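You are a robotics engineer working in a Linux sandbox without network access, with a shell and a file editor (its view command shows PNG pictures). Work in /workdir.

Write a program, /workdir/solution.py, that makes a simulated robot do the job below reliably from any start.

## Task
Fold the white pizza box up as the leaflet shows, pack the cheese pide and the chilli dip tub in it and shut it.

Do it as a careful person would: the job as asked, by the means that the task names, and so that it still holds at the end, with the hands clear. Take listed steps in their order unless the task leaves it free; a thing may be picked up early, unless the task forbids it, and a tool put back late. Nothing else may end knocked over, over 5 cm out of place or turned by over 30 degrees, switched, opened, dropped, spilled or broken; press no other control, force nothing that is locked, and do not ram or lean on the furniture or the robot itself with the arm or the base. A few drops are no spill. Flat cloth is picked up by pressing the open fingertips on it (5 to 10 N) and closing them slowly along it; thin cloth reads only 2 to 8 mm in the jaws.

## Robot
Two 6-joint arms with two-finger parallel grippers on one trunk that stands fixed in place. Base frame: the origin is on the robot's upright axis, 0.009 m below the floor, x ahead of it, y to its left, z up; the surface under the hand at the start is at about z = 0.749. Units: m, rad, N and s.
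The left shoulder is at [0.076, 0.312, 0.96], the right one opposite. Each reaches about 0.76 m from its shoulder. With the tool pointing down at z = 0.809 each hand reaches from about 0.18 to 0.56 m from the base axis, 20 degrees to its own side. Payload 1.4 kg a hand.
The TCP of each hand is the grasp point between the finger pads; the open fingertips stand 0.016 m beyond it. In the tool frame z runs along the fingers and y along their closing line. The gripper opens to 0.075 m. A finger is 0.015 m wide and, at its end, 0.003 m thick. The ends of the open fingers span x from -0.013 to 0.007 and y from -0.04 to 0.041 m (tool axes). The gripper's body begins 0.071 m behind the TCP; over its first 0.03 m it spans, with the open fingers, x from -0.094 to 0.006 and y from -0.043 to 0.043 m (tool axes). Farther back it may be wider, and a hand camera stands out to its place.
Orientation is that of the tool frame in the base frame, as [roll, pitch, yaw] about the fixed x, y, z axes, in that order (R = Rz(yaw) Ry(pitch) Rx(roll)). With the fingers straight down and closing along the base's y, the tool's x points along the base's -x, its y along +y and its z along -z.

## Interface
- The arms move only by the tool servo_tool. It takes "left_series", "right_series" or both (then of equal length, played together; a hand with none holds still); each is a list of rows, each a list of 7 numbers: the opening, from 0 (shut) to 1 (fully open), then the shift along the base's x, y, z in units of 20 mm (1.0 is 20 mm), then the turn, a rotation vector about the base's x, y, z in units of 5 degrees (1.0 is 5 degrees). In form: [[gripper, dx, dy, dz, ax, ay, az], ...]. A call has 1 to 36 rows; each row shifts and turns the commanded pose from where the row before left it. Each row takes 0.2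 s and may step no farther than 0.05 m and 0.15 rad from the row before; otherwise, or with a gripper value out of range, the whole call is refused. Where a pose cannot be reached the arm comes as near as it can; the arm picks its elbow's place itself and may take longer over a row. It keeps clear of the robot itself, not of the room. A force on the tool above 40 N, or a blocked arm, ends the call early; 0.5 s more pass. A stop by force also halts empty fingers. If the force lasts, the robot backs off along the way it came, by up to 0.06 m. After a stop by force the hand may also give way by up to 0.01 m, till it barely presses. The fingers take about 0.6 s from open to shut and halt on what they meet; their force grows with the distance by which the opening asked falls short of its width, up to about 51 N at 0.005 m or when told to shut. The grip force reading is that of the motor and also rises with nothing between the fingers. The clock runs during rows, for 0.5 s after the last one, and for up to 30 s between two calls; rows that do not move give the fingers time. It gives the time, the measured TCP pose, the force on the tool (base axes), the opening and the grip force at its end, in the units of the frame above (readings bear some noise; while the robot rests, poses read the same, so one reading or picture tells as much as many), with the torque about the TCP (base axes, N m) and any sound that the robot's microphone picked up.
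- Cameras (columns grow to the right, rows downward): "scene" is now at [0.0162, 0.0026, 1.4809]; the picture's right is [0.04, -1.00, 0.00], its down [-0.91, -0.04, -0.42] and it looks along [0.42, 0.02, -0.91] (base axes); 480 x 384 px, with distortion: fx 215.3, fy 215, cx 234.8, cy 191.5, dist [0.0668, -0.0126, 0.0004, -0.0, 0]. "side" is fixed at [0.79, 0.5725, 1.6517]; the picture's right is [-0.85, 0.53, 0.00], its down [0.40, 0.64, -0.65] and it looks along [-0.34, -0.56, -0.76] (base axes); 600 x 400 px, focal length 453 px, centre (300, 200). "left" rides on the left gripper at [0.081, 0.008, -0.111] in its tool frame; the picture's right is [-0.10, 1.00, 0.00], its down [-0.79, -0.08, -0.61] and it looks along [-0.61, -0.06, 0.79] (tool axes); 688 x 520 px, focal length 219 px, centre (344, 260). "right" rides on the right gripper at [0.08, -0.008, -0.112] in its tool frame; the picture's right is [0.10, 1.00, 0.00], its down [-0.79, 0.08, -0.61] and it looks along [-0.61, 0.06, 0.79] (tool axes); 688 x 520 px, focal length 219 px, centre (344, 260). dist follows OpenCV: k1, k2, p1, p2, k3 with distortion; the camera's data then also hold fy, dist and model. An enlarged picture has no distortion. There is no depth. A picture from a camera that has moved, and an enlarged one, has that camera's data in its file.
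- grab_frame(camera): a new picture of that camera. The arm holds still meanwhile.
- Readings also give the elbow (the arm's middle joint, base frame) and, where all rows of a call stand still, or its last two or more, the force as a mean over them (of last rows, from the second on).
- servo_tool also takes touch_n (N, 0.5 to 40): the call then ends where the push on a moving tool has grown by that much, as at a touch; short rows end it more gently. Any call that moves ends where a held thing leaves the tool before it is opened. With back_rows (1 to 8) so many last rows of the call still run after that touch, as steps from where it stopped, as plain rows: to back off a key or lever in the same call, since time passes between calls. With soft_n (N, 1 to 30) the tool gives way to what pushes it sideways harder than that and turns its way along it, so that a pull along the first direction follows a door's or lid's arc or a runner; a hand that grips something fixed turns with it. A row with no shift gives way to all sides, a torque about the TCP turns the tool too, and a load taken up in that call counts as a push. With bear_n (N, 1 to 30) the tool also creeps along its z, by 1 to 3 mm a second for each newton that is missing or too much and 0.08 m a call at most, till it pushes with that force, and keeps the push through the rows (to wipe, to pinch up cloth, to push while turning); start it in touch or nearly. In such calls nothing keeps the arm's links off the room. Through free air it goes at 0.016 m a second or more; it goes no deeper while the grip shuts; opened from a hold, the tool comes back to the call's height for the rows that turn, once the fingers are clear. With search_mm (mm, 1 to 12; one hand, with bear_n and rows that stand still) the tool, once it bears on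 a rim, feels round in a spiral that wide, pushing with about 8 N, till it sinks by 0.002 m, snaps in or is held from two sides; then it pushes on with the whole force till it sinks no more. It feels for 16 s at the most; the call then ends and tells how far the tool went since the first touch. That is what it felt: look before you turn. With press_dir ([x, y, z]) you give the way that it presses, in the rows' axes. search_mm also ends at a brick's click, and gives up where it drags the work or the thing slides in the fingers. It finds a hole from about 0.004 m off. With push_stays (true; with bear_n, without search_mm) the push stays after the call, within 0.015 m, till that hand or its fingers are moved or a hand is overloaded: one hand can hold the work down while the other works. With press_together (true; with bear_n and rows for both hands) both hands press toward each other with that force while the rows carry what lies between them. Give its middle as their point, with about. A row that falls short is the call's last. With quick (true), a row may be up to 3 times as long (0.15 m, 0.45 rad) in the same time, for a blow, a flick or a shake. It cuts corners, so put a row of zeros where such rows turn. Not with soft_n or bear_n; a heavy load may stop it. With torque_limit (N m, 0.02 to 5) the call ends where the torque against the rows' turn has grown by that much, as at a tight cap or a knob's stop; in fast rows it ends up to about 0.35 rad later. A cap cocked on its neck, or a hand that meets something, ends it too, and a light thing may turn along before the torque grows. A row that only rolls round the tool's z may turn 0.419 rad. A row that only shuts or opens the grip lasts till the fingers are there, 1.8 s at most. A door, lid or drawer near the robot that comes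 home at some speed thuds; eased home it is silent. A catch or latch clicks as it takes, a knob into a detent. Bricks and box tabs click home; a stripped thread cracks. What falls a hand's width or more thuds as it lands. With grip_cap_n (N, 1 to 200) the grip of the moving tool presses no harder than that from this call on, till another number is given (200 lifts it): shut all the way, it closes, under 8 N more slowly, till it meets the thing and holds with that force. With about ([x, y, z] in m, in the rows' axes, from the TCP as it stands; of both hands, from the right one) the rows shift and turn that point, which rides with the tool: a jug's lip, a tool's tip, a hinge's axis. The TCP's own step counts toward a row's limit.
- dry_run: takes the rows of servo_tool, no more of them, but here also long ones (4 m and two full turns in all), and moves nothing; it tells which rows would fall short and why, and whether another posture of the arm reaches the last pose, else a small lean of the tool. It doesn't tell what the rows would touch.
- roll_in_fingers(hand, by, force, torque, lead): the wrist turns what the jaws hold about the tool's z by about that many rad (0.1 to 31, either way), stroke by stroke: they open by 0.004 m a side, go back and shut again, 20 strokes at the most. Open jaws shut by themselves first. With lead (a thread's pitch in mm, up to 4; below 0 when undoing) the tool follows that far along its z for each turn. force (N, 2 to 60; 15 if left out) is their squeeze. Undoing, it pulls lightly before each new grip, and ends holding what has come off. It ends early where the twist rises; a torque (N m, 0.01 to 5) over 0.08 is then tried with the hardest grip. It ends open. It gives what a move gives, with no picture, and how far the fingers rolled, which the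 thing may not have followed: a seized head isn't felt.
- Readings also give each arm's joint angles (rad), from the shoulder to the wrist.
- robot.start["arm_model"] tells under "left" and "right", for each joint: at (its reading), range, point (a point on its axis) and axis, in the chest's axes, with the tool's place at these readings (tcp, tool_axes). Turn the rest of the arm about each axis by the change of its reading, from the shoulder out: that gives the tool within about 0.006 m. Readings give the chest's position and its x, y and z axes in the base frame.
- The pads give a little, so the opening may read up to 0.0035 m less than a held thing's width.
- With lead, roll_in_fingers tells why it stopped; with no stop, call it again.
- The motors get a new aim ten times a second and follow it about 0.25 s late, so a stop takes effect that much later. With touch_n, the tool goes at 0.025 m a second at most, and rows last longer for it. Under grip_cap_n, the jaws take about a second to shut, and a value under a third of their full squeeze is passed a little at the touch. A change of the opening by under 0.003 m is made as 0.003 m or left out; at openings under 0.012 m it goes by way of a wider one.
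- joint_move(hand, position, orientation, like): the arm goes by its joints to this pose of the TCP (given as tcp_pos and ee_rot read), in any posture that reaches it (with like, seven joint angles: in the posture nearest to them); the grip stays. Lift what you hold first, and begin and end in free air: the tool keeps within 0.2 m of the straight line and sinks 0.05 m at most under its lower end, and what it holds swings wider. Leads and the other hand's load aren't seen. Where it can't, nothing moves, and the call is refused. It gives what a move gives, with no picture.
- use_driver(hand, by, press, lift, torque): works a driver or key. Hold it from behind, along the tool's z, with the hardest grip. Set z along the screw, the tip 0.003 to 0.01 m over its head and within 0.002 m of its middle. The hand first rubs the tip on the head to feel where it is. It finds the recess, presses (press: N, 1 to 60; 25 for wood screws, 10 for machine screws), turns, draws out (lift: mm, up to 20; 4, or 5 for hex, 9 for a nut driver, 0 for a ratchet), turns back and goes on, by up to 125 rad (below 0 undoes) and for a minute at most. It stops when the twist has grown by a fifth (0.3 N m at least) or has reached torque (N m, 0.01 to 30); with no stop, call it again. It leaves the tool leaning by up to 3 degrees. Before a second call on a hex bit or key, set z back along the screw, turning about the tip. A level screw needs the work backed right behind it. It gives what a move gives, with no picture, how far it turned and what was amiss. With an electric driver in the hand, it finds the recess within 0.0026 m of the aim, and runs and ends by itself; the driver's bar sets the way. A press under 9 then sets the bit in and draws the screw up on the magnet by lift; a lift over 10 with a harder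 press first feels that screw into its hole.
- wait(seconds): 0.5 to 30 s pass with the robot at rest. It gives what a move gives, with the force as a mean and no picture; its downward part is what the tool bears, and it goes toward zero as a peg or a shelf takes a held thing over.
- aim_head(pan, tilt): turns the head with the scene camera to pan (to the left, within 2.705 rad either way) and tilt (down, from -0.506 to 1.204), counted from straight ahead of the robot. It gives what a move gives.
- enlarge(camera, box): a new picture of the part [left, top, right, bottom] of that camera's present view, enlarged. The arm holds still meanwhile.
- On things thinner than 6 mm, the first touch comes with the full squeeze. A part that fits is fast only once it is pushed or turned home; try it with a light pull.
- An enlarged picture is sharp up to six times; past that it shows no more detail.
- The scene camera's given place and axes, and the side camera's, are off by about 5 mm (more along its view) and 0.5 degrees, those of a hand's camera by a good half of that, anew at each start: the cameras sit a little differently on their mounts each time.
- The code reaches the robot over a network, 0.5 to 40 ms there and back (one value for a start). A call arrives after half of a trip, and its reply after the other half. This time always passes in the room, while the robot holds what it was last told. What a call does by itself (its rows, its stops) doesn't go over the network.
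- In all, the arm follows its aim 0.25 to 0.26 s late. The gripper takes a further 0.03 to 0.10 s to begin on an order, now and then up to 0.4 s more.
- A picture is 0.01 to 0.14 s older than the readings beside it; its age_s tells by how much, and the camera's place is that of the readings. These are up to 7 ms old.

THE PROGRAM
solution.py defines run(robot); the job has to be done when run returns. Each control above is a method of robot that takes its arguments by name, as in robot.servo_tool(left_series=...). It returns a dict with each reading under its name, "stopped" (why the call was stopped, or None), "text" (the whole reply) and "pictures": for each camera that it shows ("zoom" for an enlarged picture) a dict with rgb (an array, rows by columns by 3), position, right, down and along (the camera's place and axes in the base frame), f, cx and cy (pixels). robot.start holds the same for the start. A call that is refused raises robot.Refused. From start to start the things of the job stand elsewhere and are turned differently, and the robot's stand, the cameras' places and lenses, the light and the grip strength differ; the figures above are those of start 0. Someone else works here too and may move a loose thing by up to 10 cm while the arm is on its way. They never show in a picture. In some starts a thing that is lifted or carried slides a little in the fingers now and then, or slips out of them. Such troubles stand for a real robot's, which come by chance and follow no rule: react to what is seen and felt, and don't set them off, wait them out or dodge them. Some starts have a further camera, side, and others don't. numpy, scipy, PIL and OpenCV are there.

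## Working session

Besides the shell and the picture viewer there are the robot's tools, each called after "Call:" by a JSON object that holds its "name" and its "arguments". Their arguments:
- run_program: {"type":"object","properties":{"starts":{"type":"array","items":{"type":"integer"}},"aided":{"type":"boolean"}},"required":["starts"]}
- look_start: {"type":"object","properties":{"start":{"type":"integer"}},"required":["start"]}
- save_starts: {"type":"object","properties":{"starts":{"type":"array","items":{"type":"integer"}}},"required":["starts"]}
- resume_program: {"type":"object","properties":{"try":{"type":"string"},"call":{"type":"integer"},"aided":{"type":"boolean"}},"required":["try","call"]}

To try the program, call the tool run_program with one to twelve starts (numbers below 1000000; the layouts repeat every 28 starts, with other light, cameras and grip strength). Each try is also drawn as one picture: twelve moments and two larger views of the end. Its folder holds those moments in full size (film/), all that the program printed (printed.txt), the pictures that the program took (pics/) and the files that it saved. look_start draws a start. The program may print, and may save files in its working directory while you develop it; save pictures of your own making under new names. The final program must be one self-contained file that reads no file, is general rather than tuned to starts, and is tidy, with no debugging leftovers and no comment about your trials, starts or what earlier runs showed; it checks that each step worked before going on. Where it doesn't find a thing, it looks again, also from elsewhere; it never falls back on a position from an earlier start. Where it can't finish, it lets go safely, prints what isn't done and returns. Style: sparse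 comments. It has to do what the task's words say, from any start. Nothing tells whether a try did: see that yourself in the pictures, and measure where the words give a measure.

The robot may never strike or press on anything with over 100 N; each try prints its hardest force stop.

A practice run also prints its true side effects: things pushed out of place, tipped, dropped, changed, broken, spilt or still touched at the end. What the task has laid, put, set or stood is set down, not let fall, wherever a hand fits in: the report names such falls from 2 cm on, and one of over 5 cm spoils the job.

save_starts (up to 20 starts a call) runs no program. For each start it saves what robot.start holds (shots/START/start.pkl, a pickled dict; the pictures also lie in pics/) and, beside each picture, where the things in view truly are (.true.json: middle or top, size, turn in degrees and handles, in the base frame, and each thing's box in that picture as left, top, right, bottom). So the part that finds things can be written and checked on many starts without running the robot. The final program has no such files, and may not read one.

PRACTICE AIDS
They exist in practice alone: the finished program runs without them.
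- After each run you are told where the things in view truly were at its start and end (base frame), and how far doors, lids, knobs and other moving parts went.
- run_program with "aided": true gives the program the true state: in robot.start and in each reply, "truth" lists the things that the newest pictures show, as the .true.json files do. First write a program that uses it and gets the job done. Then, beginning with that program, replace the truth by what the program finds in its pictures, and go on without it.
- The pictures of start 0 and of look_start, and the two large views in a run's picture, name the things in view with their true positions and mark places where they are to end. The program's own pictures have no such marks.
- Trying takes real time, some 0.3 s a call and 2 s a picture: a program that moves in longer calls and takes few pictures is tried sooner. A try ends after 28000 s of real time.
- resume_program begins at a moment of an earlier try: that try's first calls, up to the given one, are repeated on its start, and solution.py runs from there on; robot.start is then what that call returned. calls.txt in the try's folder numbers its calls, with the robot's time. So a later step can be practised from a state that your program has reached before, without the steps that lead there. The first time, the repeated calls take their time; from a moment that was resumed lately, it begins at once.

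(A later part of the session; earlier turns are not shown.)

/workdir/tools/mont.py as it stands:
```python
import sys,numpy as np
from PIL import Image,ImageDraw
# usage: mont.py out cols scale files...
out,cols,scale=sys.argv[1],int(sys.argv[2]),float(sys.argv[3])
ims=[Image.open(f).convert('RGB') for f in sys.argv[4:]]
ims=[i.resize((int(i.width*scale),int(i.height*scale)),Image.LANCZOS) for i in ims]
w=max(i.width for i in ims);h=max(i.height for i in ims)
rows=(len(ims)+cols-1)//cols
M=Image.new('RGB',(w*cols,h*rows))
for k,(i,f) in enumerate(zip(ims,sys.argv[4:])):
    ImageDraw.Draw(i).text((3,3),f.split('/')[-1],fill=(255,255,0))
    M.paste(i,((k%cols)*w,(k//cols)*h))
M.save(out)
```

Call:
{"name": "resume_program", "arguments": {"try": "071_start7", "call": 347, "aided": true}}

```text
start 7: the program ran to its end; ended at 808 s after 16 calls; force stops 0; side effects: st box front is still touched; st box inner is still touched; st box left dust is still touched; picture: runs/072_start7/film.png
truly, at the start (base frame, m): white pizza box middle [0.397, 0.043, 0.742], turned -94.0 degrees; cheese pide middle [0.496, 0.372, 0.757], turned 45.0 degrees; white pizza box inside top [0.399, 0.043, 0.743], turned -94.0 degrees; chilli dip tub middle [0.351, -0.216, 0.756], turned 119.0 degrees; white pizza box right front ear middle [0.291, -0.095, 0.742], turned to -0.0 degrees (shut 90.0, open 0.0); white pizza box left front ear middle [0.31, 0.193, 0.742], turned to -0.0 degrees (shut 90.0, open 0.0); white pizza box left side middle [0.406, 0.186, 0.742], turned to 0.0 degrees (shut 90.0, open 0.0); white pizza box right side middle [0.388, -0.101, 0.742], turned to 0.0 degrees (shut 90.0, open 0.0); white pizza box front wall middle [0.303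, 0.049, 0.742], turned to -0.0 degrees (shut 90.0, open 0.0); white pizza box wall top middle [0.277, 0.051, 0.742], turned to -0.0 degrees (shut 90.0, open 0.0); white pizza box left back ear middle [0.5, 0.18, 0.742], turned to 0.0 degrees (shut 90.0, open 0.0); white pizza box inner wall middle [0.252, 0.052, 0.742], turned to -0.0 degrees (shut 90.0, open 0.0); white pizza box right back ear middle [0.481, -0.107, 0.742], turned to 0.0 degrees (shut 90.0, open 0.0); white pizza box back wall middle [0.491, 0.036, 0.742], turned to -0.0 degrees (shut 90.0, open 0.0); white pizza box left lid wing middle [0.592, 0.164, 0.742], turned to 0.0 degrees (shut 90.0, open 0.0); pide board middle [0.496, 0.372, 0.743], turned -43.0 degrees
truly, at the end (base frame, m): white pizza box middle [0.386, 0.01, 0.743], turned -88.0 degrees; cheese pide middle [0.496, 0.372, 0.757], turned 45.0 degrees; white pizza box inside top [0.387, 0.01, 0.745], turned -88.0 degrees; chilli dip tub middle [0.322, -0.304, 0.756], turned 89.0 degrees; white pizza box right front ear middle [0.321, -0.086, 0.765], turned to 89.8 degrees (shut 90.0, open 0.0); white pizza box left lid wing middle [0.45, 0.145, 0.857], turned to 23.6 degrees (shut 90.0, open 0.0); white pizza box right side middle [0.391, -0.112, 0.766], turned to 89.4 degrees (shut 90.0, open 0.0); white pizza box wall top middle [0.317, 0.007, 0.787], turned to 89.1 degrees (shut 90.0, open 0.0); white pizza box inner wall middle [0.32, 0.007, 0.765], turned to 91.6 degrees (shut 90.0, open 0.0); white pizza box front wall middle [0.314, 0.007, 0.764], turned to 90.3 degrees (shut 90.0, open 0.0); white pizza box left back ear middle [0.449, 0.108, 0.766], turned to 90.6 degrees (shut 90.0, open 0.0); white pizza box right back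 ear middle [0.457, -0.084, 0.767], turned to 91.5 degrees (shut 90.0, open 0.0); white pizza box left side middle [0.38, 0.131, 0.766], turned to 90.9 degrees (shut 90.0, open 0.0); white pizza box right lid wing middle [0.451, -0.107, 0.856], turned to 81.8 degrees (shut 90.0, open 0.0); white pizza box lid middle [0.463, 0.013, 0.854], turned to 20.0 degrees (shut 90.0, open 0.0); white pizza box lid flap middle [0.455, 0.013, 0.939], turned to -0.9 degrees (shut 90.0, open 0.0)
truly, parts that move: white pizza box right front ear turns from 90 (shut) to 0 (open) degrees: -0 at the start, -28.3 to 152.6 on the way, 89.8 at the end; white pizza box left front ear turns from 90 (shut) to 0 (open) degrees: -0 at the start, -18 to 152.6 on the way, 89.6 at the end; white pizza box left side turns from 90 (shut) to 0 (open) degrees: 0 at the start, 0 to 142.4 on the way, 90.9 at the end; white pizza box right side turns from 90 (shut) to 0 (open) degrees: 0 at the start, 0 to 146.7 on the way, 89.4 at the end; white pizza box front wall turns from 90 (shut) to 0 (open) degrees: -0 at the start, -0 to 91.5 on the way, 90.3 at the end; white pizza box wall top turns from 90 (shut) to 0 (open) degrees: -0 at the start, -0 to 96 on the way, 89.1 at the end; white pizza box left back ear turns from 90 (shut) to 0 (open) degrees: 0 at the start, -17.9 to 153.7 on the way, 90.6 at the end; white pizza box inner wall turns from 90 (shut) to 0 (open) degrees: -0 at the start, -0 to 109.5 on the way, 91.6 at the end
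```

```bash
cd /workdir && D=$(ls -d runs/* | tail -1); cut -c1-130 $D/log.txt; python3 tools/mont.py pics/m0.png 3 0.6 $(ls $D/pics/*zoom.png | tail -6)
```

```text
resume /workdir/runs/071_start7/cp347_780.pkl
    plan left 12 #0
    plan right 5 #0
    sight right 259 261 3.1
     l.down (143 151 118) e(2 0 4) F(-1 0 -1) r.press (80 -67 24) e(0 1 2) F(-1 0 -2) 
     r.grip (77 -66 25) e(-3 2 3) F(0 0 -11) g9  inner=92 box+[2 2 0 1 0]
grip 0.1 0.049
     l.grip (141 140 117) e(4 0 -3) F(-1 0 0) g11  back=49 LW=6
grip 3.4 0.0108
     l.lift (146 63 137) e(9 4 -1) F(-1 0 0) g7  lid=18 LW=14 box+[-2  1  1  0  1]
grip 6.5 0.0069
     l.lift (146 63 137) e(9 4 -1) F(-1 0 0) g7 
grip 6.9 0.0069
     l.lift (146 63 137) e(9 4 -1) F(-1 0 0) g7 
grip 6.9 0.0069
     l.lift (145 60 135) e(8 1 -2) F(-1 -1 0) g4  LW=24
grip 10.3 0.0041
```

View /workdir/pics/m0.png

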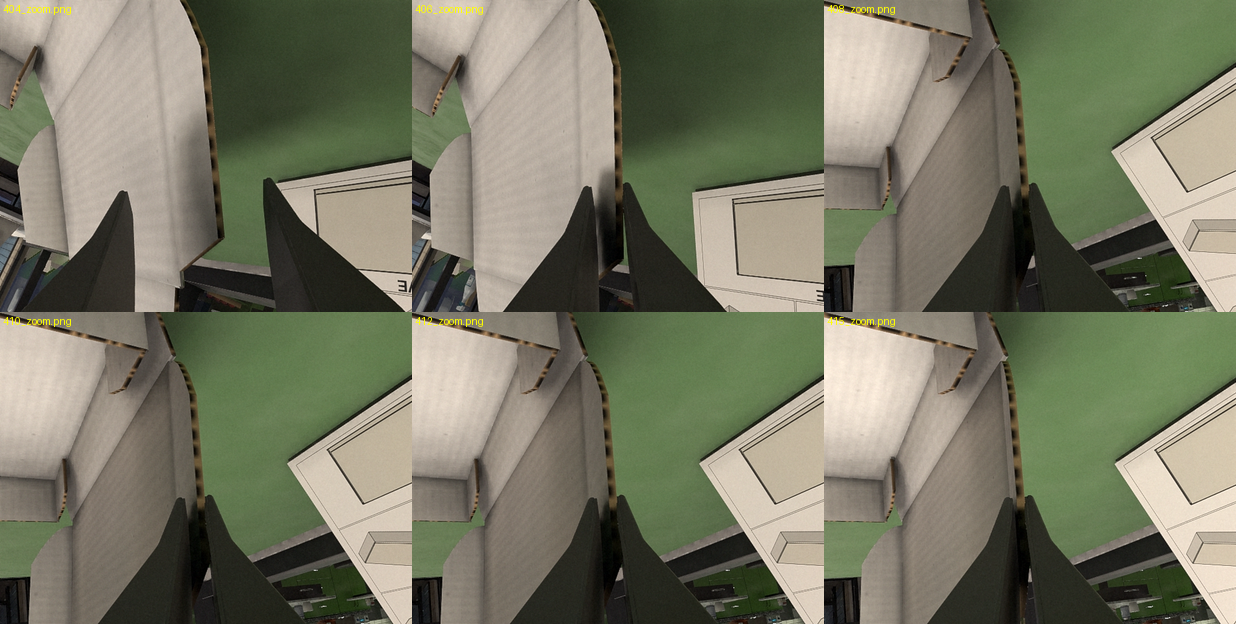

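```bash
cd /workdir && wc -l src/* && cat src/70_job.py
```

```text
   87 src/10_math.py
  125 src/20_arm.py
  150 src/30_box.py
  248 src/40_vision.py
  272 src/50_motion.py
  168 src/60_bench.py
  640 src/70_job.py
   87 src/80_run.py
   11 src/90_main.py
 1788 total
LEANS = sorted(product((0, 12, 24, 36), (0, 12, 24, 36)), key=lambda lean: np.hypot(*lean))
LID_REST = 17


def pressing(hand, origin, point, rotation, force, hover=70):
    x, y = point
    path = Path(hand, origin).to((x, y, hover), rotation, 0)
    return path.to((x, y, 12), part="press").to((x, y, -2), speed=25).to().to((x, y, 3), force=(0, 0, -force))


def let_go(path, hover=70):
    x, y, _ = path.rows[-1].point
    return path.to(force=(0, 0, 0), part="leave").to((x, y, hover))


def on_panel(angles, name, point):
    """Where a point of the flat blank (mm) gets to when the panels are folded so."""
    return apply(Box(np.eye(4), angles).frame_of(name), mm(*point)) / MM


def arc(start, end, step=8):
    return np.linspace(start, end, 1 + int(np.ceil(abs(end - start) / step)))


def rest_after(angle):
    """The angle that a crease springs back to."""
    return 0.6 * angle - 3


def in_plane(slant):
    """A hand that lies in the flat blank's plane, camera toward the base: from the lid's end (0) or its right (90)."""
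    return turn(-EZ * rad(slant)) @ np.array([[1, 0, 0], [0, 0, -1], [0, 1, 0.0]])


def roll_under(path, y, flattest):
    """Lift the side's edge by friction, and walk the finger's pad under it from one corner to the other."""
    path.to((173, y, 65), attitude(0, 7, 0, 8), OPEN, edge=-7)
    path.to((172, y, 12), part="down").to((171, y, -7), speed=40)
    path.to((168, y, -3), part="under", speed=20).to((164, y, -1), force=(-3.5, 0, -1.5), speed=5)
    path.to((164, y, 16), force=(-3.5, 0, 0), speed=30)
    for out, back, yaw in ((7, 30, 8), (15, 30, -8), (35, 25, -8), (flattest - 5, 15, -8)):
        path.to(rotation=attitude(0, out, back, yaw), speed=30)
    path.to((154, y, 7), attitude(0, flattest), force=(-1, 0, 0), speed=30)


def roll_point(x, front, bend):
    """Where the finger bears on the inner wall when that is bent so far from the front wall."""
    rim = min(0.85 * bend, 90)
    edge = on_panel({"front": front, "rim": rim, "inner": bend - rim}, "inner", (x, -165, 0))
    overlap = np.interp(bend, (55, 90, 110, 125, 155), (12, 3, 3, 8, 3))
    return edge + turn(-EX * rad(max(front + bend, 110))) @ (0, overlap, -1) - 1.5 * EY


def tip_up(path, now, x, out, back):
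    """Stand the front wall up by the end of the inner wall. Tells the bend at which the rolling goes on."""
    path.to(roll_point(x, now, 0) + (0, -10, 35), attitude(90, out, back), 0, edge=4)
    path.to(roll_point(x, now, 0) + (0, 0.2 * back - 8, -4), part="down")
    for front in arc(now, 90, 7):
        path.to(roll_point(x, front, max(front - 70, 0) / 2), attitude(90, out, np.interp(front, (45, 80), (back, 0))),
                force=2 * turn(EX * rad(85 - front))[:, 1], part="tip")
    return 20


def tip_up_again(path, now, x, out, back):
    """The same for a roll that has sprung back: one finger rides on it while the other pushes the front wall."""
    points = [on_panel({"front": front, "rim": 55, "inner": 58}, "inner", (x, -155, 0)) for front in arc(now, 90, 7)]
    path.to(points[0] + 35 * EZ, attitude(90, out, 14 + back / 3), 44, edge=4).to(points[0], part="down")
    for point in points:
        path.to(point, gap=38, force=(0, 2, -2), part="tip", speed=30)
    path.to(gap=56).to()
    return 105


class Job(Bench):
    def crowding(self, poses, room):
        rim = apply(poses[..., None, :, :], EDGE_POINT[EDGE_CUT][::5])
        return (np.maximum(room - self.plan.at(self.space, rim).min(-1), 0) / 0.01) ** 2

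    def work_place(self):
        """A pose for the blank, lid away from the robot, that both hands reach and that is clear of other things."""
        x, y, yaw = np.array(list(product(np.arange(0.33, 0.48, 0.01), np.arange(-0.2, 0.1, 0.01), range(-16, 17, 4)))).T
        poses = level(np.c_[x, y, 0 * x + self.table], rad(yaw - 90))
        front = apply(poses[:, None], mm((-135, -120, 0), (135, -120, 0)))
        beside = apply(poses[:, None], mm((-185, -10, 0), (185, -10, 0)))
        cost = ((x - 0.38) / 0.04) ** 2 + (y / 0.05) ** 2 + (yaw / 10) ** 2 + self.crowding(poses, 0.022)
        cost += (np.maximum(0.38 - x - 0.22 * abs(rad(yaw)), 0) / 0.008) ** 2
        cost += (np.maximum(self.plan.at(self.overhang, front).max(-1) + 0.005, 0) / 0.01) ** 2
        cost += (np.maximum(0.05 - self.plan.at(self.space, beside).min(-1), 0) / 0.01) ** 2
        return poses[cost.argmin()]

    def slide_way(self, goal):
        """Poses that take the blank to the goal, clear of other things and on the table."""
        start, end = (apply(pose, BLANK_MIDDLE) for pose in (self.box.pose, goal))
        detours = np.array(list(product(np.arange(-0.12, 0.121, 0.015), np.arange(-0.21, 0.121, 0.015), [0])))
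        bends = (norm(detours[:, None] - detours, axis=-1) / 0.03) ** 2
        straight = norm(detours, axis=1).argmin()
        short = wrap(bearing(goal[:3, 0]) - self.box.yaw)
        ways = []
        for angle in [short] + [short - np.sign(short) * 2 * np.pi] * int(abs(short) > rad(140)):
            t = np.linspace(0, 1, max(6, int(abs(angle) / rad(10)) + 2))
            poses = level((start + np.outer(t, end - start))[:, None] + detours, 0.0)
            poses = poses @ level(np.zeros(3), self.box.yaw + t * angle)[:, None] @ level(-BLANK_MIDDLE, 0.0)
            costs = self.crowding(poses, 0.035)
            costs += (np.maximum(self.plan.at(self.overhang, apply(poses, BLANK_MIDDLE)) + 0.21, 0) / 0.02) ** 2
            total, steps = np.where(np.arange(len(detours)) == straight, 0, np.inf), []
            for cost in costs[1:]:
                steps.append((total + bends).argmin(1))
                total = (total + bends).min(1) + cost + 1
            nodes = [straight]
            for step in steps[::-1]:
                nodes.insert(0, step[nodes[0]])
            ways.append((total[straight], poses[np.arange(len(t)), nodes]))
        return min(ways, key=lambda way: way[0])[1]

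    def drag_paths(self, hand, way):
        spots = mm(*[(s * x, y, 0) for s in (1, -1) for x, y in
                     ((143, -45), (143, 0), (143, 45), (95, -140), (95, 170), (95, 220), (70, 262), (0, 262), (0, -140))])
        tracks = apply(way[:, None], spots)
        middles = apply(way, BLANK_MIDDLE)[:, None]
        merit = (hand.side * (middles - tracks)[..., 1]).min(0)
        merit -= np.maximum(norm((tracks - hand.shoulder)[..., :2], axis=-1).max(0) - 0.45, 0)
        merit -= self.plan.at(self.overhang, tracks).max(0) > -0.03
        origin = level(self.table * EZ, rad(-90))
        for i in np.argsort(-merit)[:3]:
            track = apply(inverse(origin), tracks[:, i]) / MM * [hand.side, 1, 0]
            for (out, back), spin in product(LEANS, (45, 90, 0)):
                path = pressing(hand, origin, track[0, :2], attitude(spin, out, back), 7, hover=45)
                for before, point in zip(track, track[1:]):
                    pull = unit(point - before) * min(2.8, norm(track[-1] - track[0]) / 4)
                    path.to(point + 3 * EZ, force=pull - 7 * EZ, part="drag", speed=60)
                yield let_go(path, 45)

    def place_blank(self):
        self.survey()
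        goal = self.work_place()
        for _ in range(10):
            way = self.slide_way(goal)
            self.clear_tub(way)
            miss = difference(goal, self.box.pose)
            log("  goal", goal[:2, 3], deg(bearing(goal[:3, 0])), "miss", (miss[:2] * 1000).round(), deg(miss[5]).round())  #dev
            if norm(miss[:3]) < 0.011 and abs(miss[5]) < rad(5):
                return
            way = way[:8]
            right = self.room().best(self.drag_paths(self.right, way))
            left = self.room(right).best(self.drag_paths(self.left, way))
            self.travel(self.room(), left, right)
            if self.sight(self.right):
                for part in ("press", "drag", "leave"):
                    self.play(left[part], right[part])
                self.box = Box(way[-1])
            self.look()
            self.survey()
        raise Failed("the blank does not slide into place")

    def carry_paths(self, hand, thing, goals, rise):
        """Take a thing across its width, bring it in from the side, and set it down at one of the goals."""
        pose = self.places[thing]
        if thing is PIDE:
            slants = (0, 6, -6) if rise > 20 else (0, 8, -8, 14, -14, 20, -20)
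            turns, depth, leans = (0, 180), 3, product(slants, (0, 14, -14, 26, -26, 36, 45))
        else:
            turns, depth, leans = range(0, 360, 30), 11, product([0], (0, 12, 24, 36, -14))
        starts = [pose @ level(np.zeros(3), rad(angle)) for angle in turns]
        starts.sort(key=lambda start: start[:3, 0] @ (pose[:3, 3] - hand.shoulder))
        for (back, out), goal, start in product(leans, goals, starts[:7]):
            def at(place, height, drawn=0):
                R = place[:3, :3] @ attitude(90, out, back)
                return place[:3, 3] / MM + (depth + height) * EZ + drawn * R[:, 2] / R[2, 2], R

            offset = difference(start, goal)
            beside = nudged(goal, np.r_[0, np.clip(offset[1], -0.24, 0.24), 0, 0, 0, offset[5] / 2])
            path = Path(hand, np.eye(4), side=1).to(*at(start, 0, 62), OPEN)
            path.to(*at(start, abs(back) / 2), part="down", speed=50).to(*at(start, 0), 25, part="grip")
            path.to(*at(start, 12), part="lift", speed=30).to(*at(start, 12, rise - 12), part="carry", speed=60)
            path.to(*at(beside, rise), speed=100).to(*at(goal, rise), speed=100)
            path.to(*at(goal, 10), part="lower", speed=60).to(*at(goal, -3), speed=20)
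            yield path.to(gap=2 * thing.size[1] / MM + 13, part="leave").to().to().to(*at(goal, 12, 12)).to(*at(goal, 60, 12))

    def carry(self, thing, goals, rise):
        for _ in range(4):
            hands = sorted(self.hands, key=lambda hand: norm(hand.shoulder - self.places[thing][:3, 3]))
            path = self.room(without=[thing.name]).best(
                (path for hand in hands for path in self.carry_paths(hand, thing, goals, rise)), touching=0.034, enough=0.003)
            hand, expected = path.hand, self.places[thing]
            self.travel(self.room(), path)
            seen = self.spot(thing, self.hand_view(hand), expected[:3, 3])
            if seen is None:
                raise Failed("the %s is not where it was seen" % thing.name)
            spin = wrap(2 * difference(seen, expected)[5]) / 2 * (thing is PIDE)
            self.places[thing] = level(seen[:3, 3], bearing(expected[:3, 0]) + spin)
            found(self, thing)  #dev
            if norm((seen - expected)[:3, 3]) < 0.012 and abs(spin) < 0.12:
                break
        picking = Path(hand, self.places[thing] @ inverse(expected), side=1, rows=path.rows)
        self.play(picking["down"])
        self.play(picking["grip"], grip_cap_n=thing.grip)
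        self.call("wait", seconds=1.5)
        try:
            for move in (picking["lift"], path["carry"], path["lower"]):
                self.play(move)
                if hand.gap < 0.035:
                    raise Failed("the %s is not in the fingers" % thing.name)
            if rise > 20 and hand.tip()[2] > MM * path["lower"].rows[-1].point[2] + 0.012:
                raise Failed("the %s does not go down" % thing.name)
        except (Failed, self.robot.Refused):
            if hand.gap > 0.035:
                rows = path["lift"].rows + path["carry"].rows + path["lower"].rows
                here = np.argmin([norm(MM * row.point - hand.tip()) for row in rows])
                self.play(picking.pick(rows[here::-1] + path["grip"].rows).to(gap=OPEN).to().to())
            raise
        self.play(path["leave"])
        self.places[thing] = min(goals, key=lambda goal: norm(goal[:3, 3] - hand.tip()))

    def clear_tub(self, way):
        """Set the tub aside if it stands where the blank or the hands have to go."""
        swept = cKDTree(apply(way[:, None], GRID[covers(GRID)]).reshape(-1, 3)[:, :2])
        beside = apply(way[-1], mm((190, -10, 0), (160, -120, 0), (170, 150, 0)))[:, :2]
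        tub = self.places[TUB][:3, 3]

        def space(points):
            return np.minimum(swept.query(points[..., :2])[0], cKDTree(beside).query(points[..., :2])[0] - 0.025)

        if space(tub) > 0.055:
            return
        spots = np.array(list(product(np.arange(0.27, 0.52, 0.015), np.arange(-0.56, -0.15, 0.015), [self.table])))
        cost = norm(spots - tub, axis=1) + 10 * np.maximum(0.1 - space(spots), 0)
        cost += 20 * np.maximum(self.plan.at(self.overhang, spots) + 0.06, 0)
        cost += 5 * np.maximum(0.035 - self.plan.at(self.space, spots), 0)
        self.carry(TUB, [level(spots[cost.argmin()], rad(yaw)) for yaw in (180, 150, 210)], 16)
        self.park(self.room())

    def draw_pide_in(self):
        """Turn a pide that lies far off and crosswise toward the hand, without lifting it clear."""
        for _ in range(2):
            pose = self.places[PIDE]
            way = min((pose[:3, 3] - hand.shoulder for hand in self.hands), key=norm) * [1, 1, 0]
            across = wrap(2 * (bearing(pose[:3, 0]) - bearing(way))) / 2
            if norm(way) < 0.65 - 0.09 * abs(across):
                return
            self.carry(PIDE, [level(pose[:3, 3] - 0.02 * unit(way), bearing(way) + across / 3 + a) for a in (0, np.pi)], 12)
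            self.locate(PIDE)

    def pack(self, thing):
        self.look()
        self.locate(thing)
        if thing is PIDE:
            self.draw_pide_in()
            spots = [(-8, y, yaw) for y in (-12, -4) for yaw in (173, -7)]
        else:
            taken = apply(inverse(self.box.pose) @ self.places[PIDE], mm(*[(x, 0, 0) for x in range(-70, 71, 10)]))
            spots = sorted(((70, 24), (70, 30), (-70, 26), (70, -24), (-70, -24)),
                           key=lambda spot: -min(norm(taken - mm(*spot, 0), axis=1).min(), 0.042))
            spots = [(*spots[0], yaw) for yaw in (-90, 90, -70, -110, -50)]
        self.carry(thing, [self.box.pose @ level(mm(x, y, 3), rad(yaw)) for x, y, yaw in spots], 80)
        rim = apply(inverse(self.look().pose) @ self.locate(thing), heading(np.arange(0, 6.2, 0.3)) * (*thing.size, 0))
        if (abs(rim[:, :2] - mm(0, 7)) > mm(116, 61)).any():
            raise Failed("the %s does not lie inside the box" % thing.name)

    def holding(self, hand, spots, force, room, leans=LEANS[:9]):
        return room.best(let_go(pressing(hand, self.box.pose, spot, attitude(spin, out, back), force))
                         for spot in spots for (out, back), spin in product(leans, (0, 30, -30, 60, 90, -60)))

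    def approach(self, *paths):
        """Bring the hands over their work, and make sure that the box is still there."""
        self.travel(self.room(), *paths)
        if not any(self.sight(path.hand) for path in paths):
< truncated lines 278-399 >
... 0))), part="ease")
            yield path.to().to(force=(0, 0, 0)).to(gap=36, part="leave").to().to(*at(0, 50))

    def raise_wall(self, wall, angle):
        paths = (path for pair in zip(*(self.tip_paths(hand, wall, angle) for hand in self.hands)) for path in pair)
        work = self.room(without=["base"]).best(paths, enough=0.002)
        self.approach(work)
        self.play(work["down"])
        self.play(work["grip"], grip_cap_n=50)
        self.play(work["fold"])
        self.call("wait", seconds=8)
        self.play(work["ease"], grip_cap_n=7)
        self.play(work["leave"])

    def bracing(self, hand, room):
        """Hold a side upright, pressing the box onto the table."""
        x = on_panel({"right side": self.box[sided(hand.side, "side")]}, "right side", (140, 0, 1.5))[0]

        def path(y, back):
            way = Path(hand, self.box.pose).to((x, y, 70), attitude(0, 0, back), 36)
            way.to((x, y, 14), part="press").to((122, y, 4), speed=40).to((121.5, y, 3), gap=0, force=(0, 0, -2), speed=30)
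            way.to().to(force=(0, 0, -20))
            return way.to(force=(0, 0, 0), part="leave").to(gap=36).to().to((x, y, 70))

        return room.best((path(*place) for place in ((8, 0), (14, 10), (20, 20))), touching=0.05)

    def roll_paths(self, hand):
        """Roll the inner wall over the ears, and squeeze it upright."""
        for x, out, back in product((20, 45, 67), (28, 36, 18), (0, -15, -28)):
            path = Path(hand, self.box.pose, finger=1)
            first = (tip_up_again if self.box["rim"] else tip_up)(path, self.box["front"], x, out, back)
            for bend in arc(first, 140, 9):
                spot = roll_point(x, np.interp(bend, (60, 90), (91, 89.5)), bend)
                gap = min(bend - 20, spot[1] + np.interp(bend, (100, 118), (86, 75)))
                lean = np.interp(bend, (60, 95), (0, 9))
                path.to(spot, attitude(90, out, lean), gap, 7 * turn(EX * rad(2 - bend))[:, 1], part="fold")
            path.to((x, -46, 20), attitude(90, out), 28, (0, -3, -3), part="squeeze", speed=40)
            path.to((x, -46, 10), force=(0, -1, -8), speed=20).to((x, -46, 12), force=(0, 0, -1))
            path.to((x, -62, 15), gap=13, speed=15).to((x, -64, 15), gap=0).to().to()
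            path.to((x, -64, 10), force=(0, 0, -8), part="seat")
            path.to(force=(0, 0, 0), part="ease").to(gap=16).to().to(gap=28).to()
            yield path.to((x, -65, 70), part="leave")

    def roll_front(self):
        work = self.room(without=["front"]).best(p for pair in zip(*map(self.roll_paths, self.hands)) for p in pair)
        helper = self.other(work.hand)
        hold = self.bracing(helper, self.room(work))
        push = self.pushing(helper, [(x, -65, 49) for x in (55, 70, 85)], 26, self.room(work["seat"], without=["base"]))
        self.approach(work, hold)
        self.play(work["down"], hold["press"], grip_cap_n=40)
        self.play(work["tip"])
        self.follow(work["fold"], 16)
        self.box = self.box.folded({"front": 90, "rim": 90, "inner": 90, "left side": 89, "right side": 89})
        self.play(work["squeeze"], grip_cap_n=50)
        self.play(work["seat"], grip_cap_n=8)
        self.hand_over(hold, push, work["seat"])
        self.ease_off(work, push)
        for hand, force in ((work.hand, 27), (helper, 30)):
            if self.clicks < 2 and self.front_stands():
                self.press_down(hand, (40, -65, 49), force)

    def front_stands(self):
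        standing = self.look(front=(20, 93))["front"] > 75
        self.box = self.box.folded({"front": 90} if standing else {n: min(self.box[n], 58) for n in ("rim", "inner")})
        return standing

    def pushing(self, hand, points, force, room):
        """Press on one of these points of the box with shut fingers."""
        def path(back, point, out, spin):
            way = Path(hand, self.box.pose).to(np.add(point, (0, 0, 40)), attitude(spin, out, back), 0)
            way.to(np.add(point, (0, 0, 5)), part="press").to(point, speed=15).to(force=(0, 0, -force)).to()
            return way.to(force=(0, 0, 0), part="leave").to(np.add(point, (0, 0, 40)))

        return room.best(path(*way) for way in product((0, -10, -20), points, (0, 12, 24, 34), (0, 20, -20, 45)))

    def press_down(self, hand, point, force):
        work = self.pushing(hand, [point], force, self.room(without=["base"]))
        self.approach(work)
        self.play(work["press"])
        self.play(work["leave"])

    def shift_paths(self, hand, goal):
        move = inverse(self.box.pose) @ goal
        for x, out in product((0, 40), (15, 30)):
            point = apply(move, mm(hand.side * x, -68, 28)) / MM * [hand.side, 1, 1]
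            path = Path(hand, self.box.pose).to((x, -68, 70), attitude(90, out), 36).to((x, -68, 28), part="down")
            path.to(gap=0, part="grip").to().to()
            path.to(point, attitude(90, out, 0, hand.side * deg(bearing(move[:3, 0]))), part="slide", speed=50).to()
            yield path.to(gap=30, part="leave").to().to(point + 45 * EZ)

    def shift_box(self, leeway=1):
        """Slide the box by its front wall to where both hands reach the lid."""
        self.survey()
        x, y, yaw = np.array(list(product(np.arange(0.32, 0.42, 0.005), np.arange(-0.16, 0.08, 0.01), range(-12, 13, 3)))).T
        poses = level(np.c_[x, y, 0 * x + self.table], rad(yaw - 90))
        front = apply(poses[:, None], mm((-123, -73, 0), (123, -73, 0)))
        outline = apply(poses[:, None] @ inverse(self.box.pose), self.box.cloud()[::7])
        cost = ((x - 0.372) / 0.015) ** 2 + (y / 0.04) ** 2 + (yaw / 6) ** 2
        cost += (np.maximum(self.plan.at(self.overhang, front).max(-1) + 0.008, 0) / 0.003) ** 2
        cost += (np.maximum(0.035 - self.plan.at(self.space, outline).min(-1), 0) / 0.005) ** 2
        goal = poses[cost.argmin()]
        log("  shift to", goal[:2, 3], deg(bearing(goal[:3, 0])))  #dev
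        if (abs(difference(goal, self.box.pose)[[0, 1, 5]]) < leeway * np.array([0.009, 0.02, 0.07])).all():
            return
        work = self.room(without=["base"]).best(p for pair in zip(*(self.shift_paths(h, goal) for h in self.hands)) for p in pair)
        self.approach(work)
        self.play(work["down"])
        self.play(work["grip"], grip_cap_n=20)
        self.play(work["slide"])
        self.play(work["leave"])
        self.box = Box(goal, self.box.angles)
        self.look()

    def anchoring(self, hand, room):
        """Hold the box by its front wall, out of the lid's way."""
        def path(x, out):
            way = Path(hand, self.box.pose).to((x, -68, 70), attitude(90, out), 30).to((x, -68, 22), part="press", speed=60)
            way.to(gap=0, part="grip", speed=30).to().to(force=(0, 0, -10))
            return way.to(force=(0, 0, 0), part="leave").to(gap=28).to().to().to((x, -68, 62))

        return room.best((path(x, out) for x, out in ((80, 28), (80, 36), (78, 44), (85, 18))), touching=0.04, part="grip")

    def lift_paths(self, hand):
        """The fingers get under a wing's edge and lift the lid and the back wall by it."""
        now = self.box["back"]
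        for y, lean, yaw in product((215, 200, 185), (40, 46, 33), (0, -15, -30)):
            def under(back):
                edge = on_panel({"back": back}, "right wing", (153.7, y, 0))
                return edge - 17 * np.array([np.sin(rad(lean)), -0.5, np.cos(rad(lean))])

            path = Path(hand, self.box.pose).to(under(now - 3) + (35, 0, 50), attitude(-90, lean, 0, yaw), 0, edge=6)
            path.to(under(now - 3) + (28, 0, 0), part="down").to(under(now - 3), speed=40)
            for back in arc(now, 97):
                path.to(under(back), force=2 * turn(EX * rad(back))[:, 2] - EX, part="fold", speed=70)
            for back in arc(90, 36):
                path.to(under(back), force=(back - 36) / 50 * turn(EX * rad(back))[:, 2], part="ease")
            yield path.to(under(36) + (35, 0, 0), part="leave").to(under(36) + (45, 0, 40))

    def lift_back(self):
        work = self.room(without=["back"]).best(path for pair in zip(*map(self.lift_paths, self.hands)) for path in pair)
        room = self.room(work, extra=[self.box.folded({"back": 91, "lid": 10}).cloud()])
        hold = self.holding(self.other(work.hand), [(x, y) for y in (0, -20) for x in (30, 60)], 18, room)
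        self.approach(hold, work)
        self.play(work["down"], hold["press"])
        self.play(work["fold"])
        self.call("wait", seconds=8)
        self.ease_off(work, hold)
        self.box = self.box.folded({"back": 45})

    def steering(self, hand, name, point, slant, skew, stages):
        """Pinch a wing or the flap and take it through stages: part, angles (back, lid, panel, hand's slant), push."""
        box = self.box.seen_from(hand.side)

        def at(back, lid, angle, slant, spin=0, rise=0):
            T, S = (box.folded({"back": back, "lid": lid, name: a}).frame_of(name) for a in (angle, angle + spin))
            R = S[:3, :3] @ in_plane(slant)
            return apply(T, mm(*point, 1.5)) / MM - rise * R[:, 2], R

        state, spin = np.array([box["back"], box["lid"], box[name], slant]), max(skew - box[name], 0)
        path = Path(hand, self.box.pose).to(*at(*state, spin, 45), 48).to(*at(*state, spin), part="down")
        state[2] += spin
        path.to(*at(*state), 0, part="grip", speed=30).to().to().to().to().to().to()
        for part, goal, push in stages:
            for state in np.linspace(state, goal, 2 + int(abs(goal - state).max() / 8))[1:]:
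                path.to(*at(*state), force=-push * turn(EX * rad(state[0] + 0.6 * state[1]))[:, 1], part=part)
        return path.to(gap=36, speed=30).to().to(*at(*state, 0, 50), part="leave")

    def wing_paths(self, hand, angle):
        now = self.box[sided(hand.side, "wing")]
        ends = ((62, 26, 38), (66, 28, 36), (66, 28, 30), (66, 28, 24))
        for goal, skew, (back, lid, slant) in product((angle, angle - 6, angle - 12), (32, 42), ends):
            first = max(now, skew)
            yield self.steering(hand, "right wing", (141, 210), 80 if self.box["lid"] < 8 else 55, skew, [
                ("lift", (80, 15, first, slant), 0), ("fold", (85, 25, first, slant), 5), ("fold", (62, 45, first, slant), 6),
                ("fold", (back, lid, first + 30, slant), 0), ("fold", (back, lid, goal, slant), 0),
                ("ease", (47, LID_REST, rest_after(goal) + 8, slant), 0)])

    def flap_paths(self, angle):
        for (back, lid, goal), skew, slant, hand in product(((20, 12, angle), (14, 12, angle), (14, 12, angle - 8)),
                                                            (36, 46), (25, 35), self.hands):
            yield self.steering(hand, "flap", (25, 268), slant, skew, [
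                ("lift", (42, LID_REST, 60, slant), 0), ("fold", (38, LID_REST, 95, slant), -3),
                ("fold", (back, lid, goal, slant), -6), ("ease", (32, LID_REST, rest_after(goal) + 8, slant), 0)])

    def turn_in(self, name, paths, angle):
        """Fold a wing or the flap with one of these paths while the other hand holds the box."""
        work = self.room(without=["back"]).best(paths, touching=0.03)
        hold = self.anchoring(self.other(work.hand), self.room(work))
        self.approach(hold, work)
        self.play(work["down"], hold["press"])
        self.play(hold["grip"], grip_cap_n=40)
        self.play(work["grip"], grip_cap_n=45 if name == "flap" else 9)
        self.play(work["lift"])
        self.play(work["fold"], grip_cap_n=45)
        self.call("wait", seconds=12)
        self.ease_off(work, hold)
        self.box = self.box.folded({"lid": LID_REST, name: rest_after(angle)})

    def fold_wing(self, hand, angle):
        self.turn_in(sided(hand.side, "wing"), self.wing_paths(hand, angle), angle)

    def fold_flap(self, angle):
        self.turn_in("flap", self.flap_paths(angle), angle)

    def closing_paths(self, hand):
        """The fingers get behind the lid from the side and ride on it as it comes down."""
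        now = min(self.box["back"] + self.box["lid"], 118)
        for spin, tilt in product((0, 30), (0, 7, 14, 22, 30)):
            def ride(slope, part, push=2.5, off=0):
                back = np.interp(slope, (now - 20, now, 122), (self.box["back"] - 15, self.box["back"], 90))
                spot = np.interp(slope, (95, 130), (85, 45)) + off, np.interp(slope, (50, 95, 130), (185, 205, 226)), 0
                normal = turn(EX * rad(slope))[:, 2]
                point = on_panel({"back": back, "lid": slope - back}, "lid", spot) - normal * np.interp(slope, (80, 130), (20, 3))
                leans = np.interp(slope, (90, 140), (55, 40)), np.interp(slope, (70, 110, 150), (tilt, tilt - 20, 0))
                path.to(point, attitude(spin, *leans), 0, force=push * normal, part=part, speed=60)

            path = Path(hand, self.box.pose)
            ride(now - 8, "start", 0, 70)
            ride(now - 8, "down", 0)
            for part, slopes in (("fold", arc(now, 147)), ("tuck", [153]), ("lower", arc(157, 163, 1)), ("enter", [166, 168]),
                                 ("shut", [170, 173]), ("press", [176, 180])):
                for slope in slopes:
                    ride(slope, part, np.interp(slope, (now, 120), (0, 2.6)))
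            ride(183, "press", 9)
            yield path.to(force=(0, 0, 0), part="leave").to(path.rows[-1].point + (20, 0, 60))

    def tuck_paths(self, hand):
        """Pinch the front wall's top, and rock the hand so that its inner finger guides the flap in behind that wall."""
        for back, out, x in product((32, 28, 24), (15, 24, 6), (25, 50)):
            path = Path(hand, self.box.pose).to((x, -70, 75), attitude(90, out, back), 32, edge=6)
            path.to((x, -67, 37), part="down", speed=40).to(gap=0, part="grip", speed=30).to().to()
            path.to((x, -68, 39), attitude(90, out, 0), part="tuck", speed=25).to()
            for lean, tilt in ((out + 22, 3), (out, 7), (out + 22, 10), (out, 14)):
                path.to(rotation=attitude(90, lean, tilt), part="lower", speed=40)
            path.to(rotation=attitude(90, out + 22, 20), part="enter", speed=40)
            path.to(rotation=attitude(90, out, 26), part="shut", speed=40)
            yield path.to(gap=22, part="leave").to().to().to((x, -78, 60), speed=30).to((x + 40, -95, 75))

    def shut(self):
        work = self.room(without=["back"]).best(self.closing_paths(self.right))
        tuck = self.room(work, without=["base"]).best(self.tuck_paths(self.left))
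        self.approach(tuck, work)
        self.play(tuck["down"], work["down"])
        self.play(tuck["grip"], grip_cap_n=8)
        self.play(work["fold"])
        for part in ("tuck", "lower", "enter", "shut"):
            self.play(tuck[part], work[part])
        self.play(tuck["leave"])
        self.play(work["press"])
        self.call("wait", seconds=8)
        self.play(work["leave"])
```

```bash
cd /workdir && cat src/80_run.py src/90_main.py
```

```text
class Packer(Job):
    """Takes the steps in their order, checks each one, and tries it again if need be."""

    def recover(self):
        """Take the push off, let go, and draw both hands back."""
        orders = {}
        for hand in self.hands:
            T = hand.chain(hand.q)[0]
            steps = np.outer([0, 0, 0, 0, 0.02, 0.04, 0.06], unit(EZ - T[:3, 2])) * (norm(hand.aim - hand.home) > 0.1)
            aims = np.clip(hand.solve(frame(T[:3, :3], T[:3, 3] + steps))[0], *(hand.limits + [0.03, -0.03]).T)
            orders[hand] = (aims, np.full(len(aims), min(hand.gap + 0.02, MM * OPEN)))
        for move in (lambda: self.send(orders), lambda: self.park(self.room(), self.left), lambda: self.park(self.room())):
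            with suppress(Failed, self.robot.Refused):
                move()

    def achieve(self, task, action, check=None, tries=3):
        self.task = task
        for attempt in range(tries):
            try:
                action(attempt)
                done = True
            except (Failed, self.robot.Refused) as trouble:
                oops()  #dev
                print("Trouble (%s): %s" % (task, trouble))
                done = False
                self.recover()
            if check and check(attempt) or not check and done:
                checkpoint(self, task)  #dev
                return
            if self.box and not check:
                self.look()
            log("AGAIN", task)  #dev
        raise Failed("it did not work in %d tries" % tries)

    def fold(self, name, action, least, **ranges):
        self.achieve("fold the " + name, action, lambda attempt: self.look(**ranges)[name] > least - 3 * attempt, 4)

    def rolled(self, attempt):
        if self.front_stands():
            return self.clicks or attempt == 2
        self.look(front=(0, 75))

    def stays_shut(self, attempt):
        self.park(self.room())
        view = self.close_up(np.vstack([self.box.folded({"back": a, "lid": a - 20}).cloud() for a in (30, 60)]), 20)
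        if self.spot(PIDE, view, self.box.centre) is not None:
            self.box = find_lid(view, self.box.folded({"back": 50, "lid": 50}))
            compare(self, Fit(self.box, 0, 0, 0), view)  #dev
            return False
        fit = find_box(view, self.box.folded({"back": 88, "lid": 92, "flap": 88}), {})
        self.box = fit.box
        compare(self, fit, view)  #dev
        return fit.share > 0.45 and lies_flat(view, self.box)

    def shut_again(self, attempt):
        if self.box["back"] + self.box["lid"] > 150:
            return self.press_down(self.right, (30, -40, 46), 12)
        if self.box["flap"] < 60:
            self.fold_flap(130)
            self.look(back=(10, 70), flap=(-10, 110))
        self.shut()

    def work(self):
        self.achieve("find the flat box", lambda _: self.first_look())
        self.achieve("find the box with the hands", lambda _: self.calibrate())
        self.achieve("lay the box ready", lambda _: self.place_blank())
        for hand in (self.right, self.left):
            side, front, back = (sided(hand.side, name) for name in ("side", "front ear", "back ear"))
            self.fold(side, lambda n: self.fold_side(hand, 145 + 3 * n), 80, **{side: (0, 120), front: (-48, 6), back: (-48, 6)})
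        for hand, (end, least) in product((self.right, self.left), (("front", 80), ("back", 85))):
            side, ear = sided(hand.side, "side"), sided(hand.side, end + " ear")
            self.fold(ear, lambda n: self.fold_ear(hand, end, 154 + 5 * n), least, **{side: (60, 110), ear: (-48, 140)})
        self.fold("front", lambda _: self.raise_wall("front", 92), 26, front=(0, 90), back=(-2, 14))
        self.achieve("roll the front wall over the ears", lambda _: self.roll_front(), self.rolled)
        self.fold("back", lambda n: self.raise_wall("back", 60 + 5 * n), 15, back=(0, 90))
        self.achieve("move the box within reach", lambda _: self.shift_box())
        self.fold("back", lambda _: self.lift_back(), 36, back=(5, 70))
        for hand in (self.right, self.left):
            wing = sided(hand.side, "wing")
            self.fold(wing, lambda n: self.fold_wing(hand, 152 + 3 * n), 82, back=(10, 70), **{wing: (-10, 110)})
        self.fold("flap", lambda _: self.fold_flap(130), 62, back=(10, 70), flap=(-10, 110))
        self.achieve("move the box within reach", lambda _: self.shift_box(1.6))
        for thing in (PIDE, TUB):
            self.achieve("pack the " + thing.name, lambda _: self.pack(thing), tries=5)
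        self.achieve("shut the box", self.shut_again, self.stays_shut, 4)


def run(robot):
    job = Packer(robot)
    try:
        job.work()
    except (Failed, robot.Refused) as trouble:
        job.recover()
        print("Not done, from this step on: %s (%s)." % (job.task, trouble))
    else:
        print("The box is folded, packed and shut.")
```

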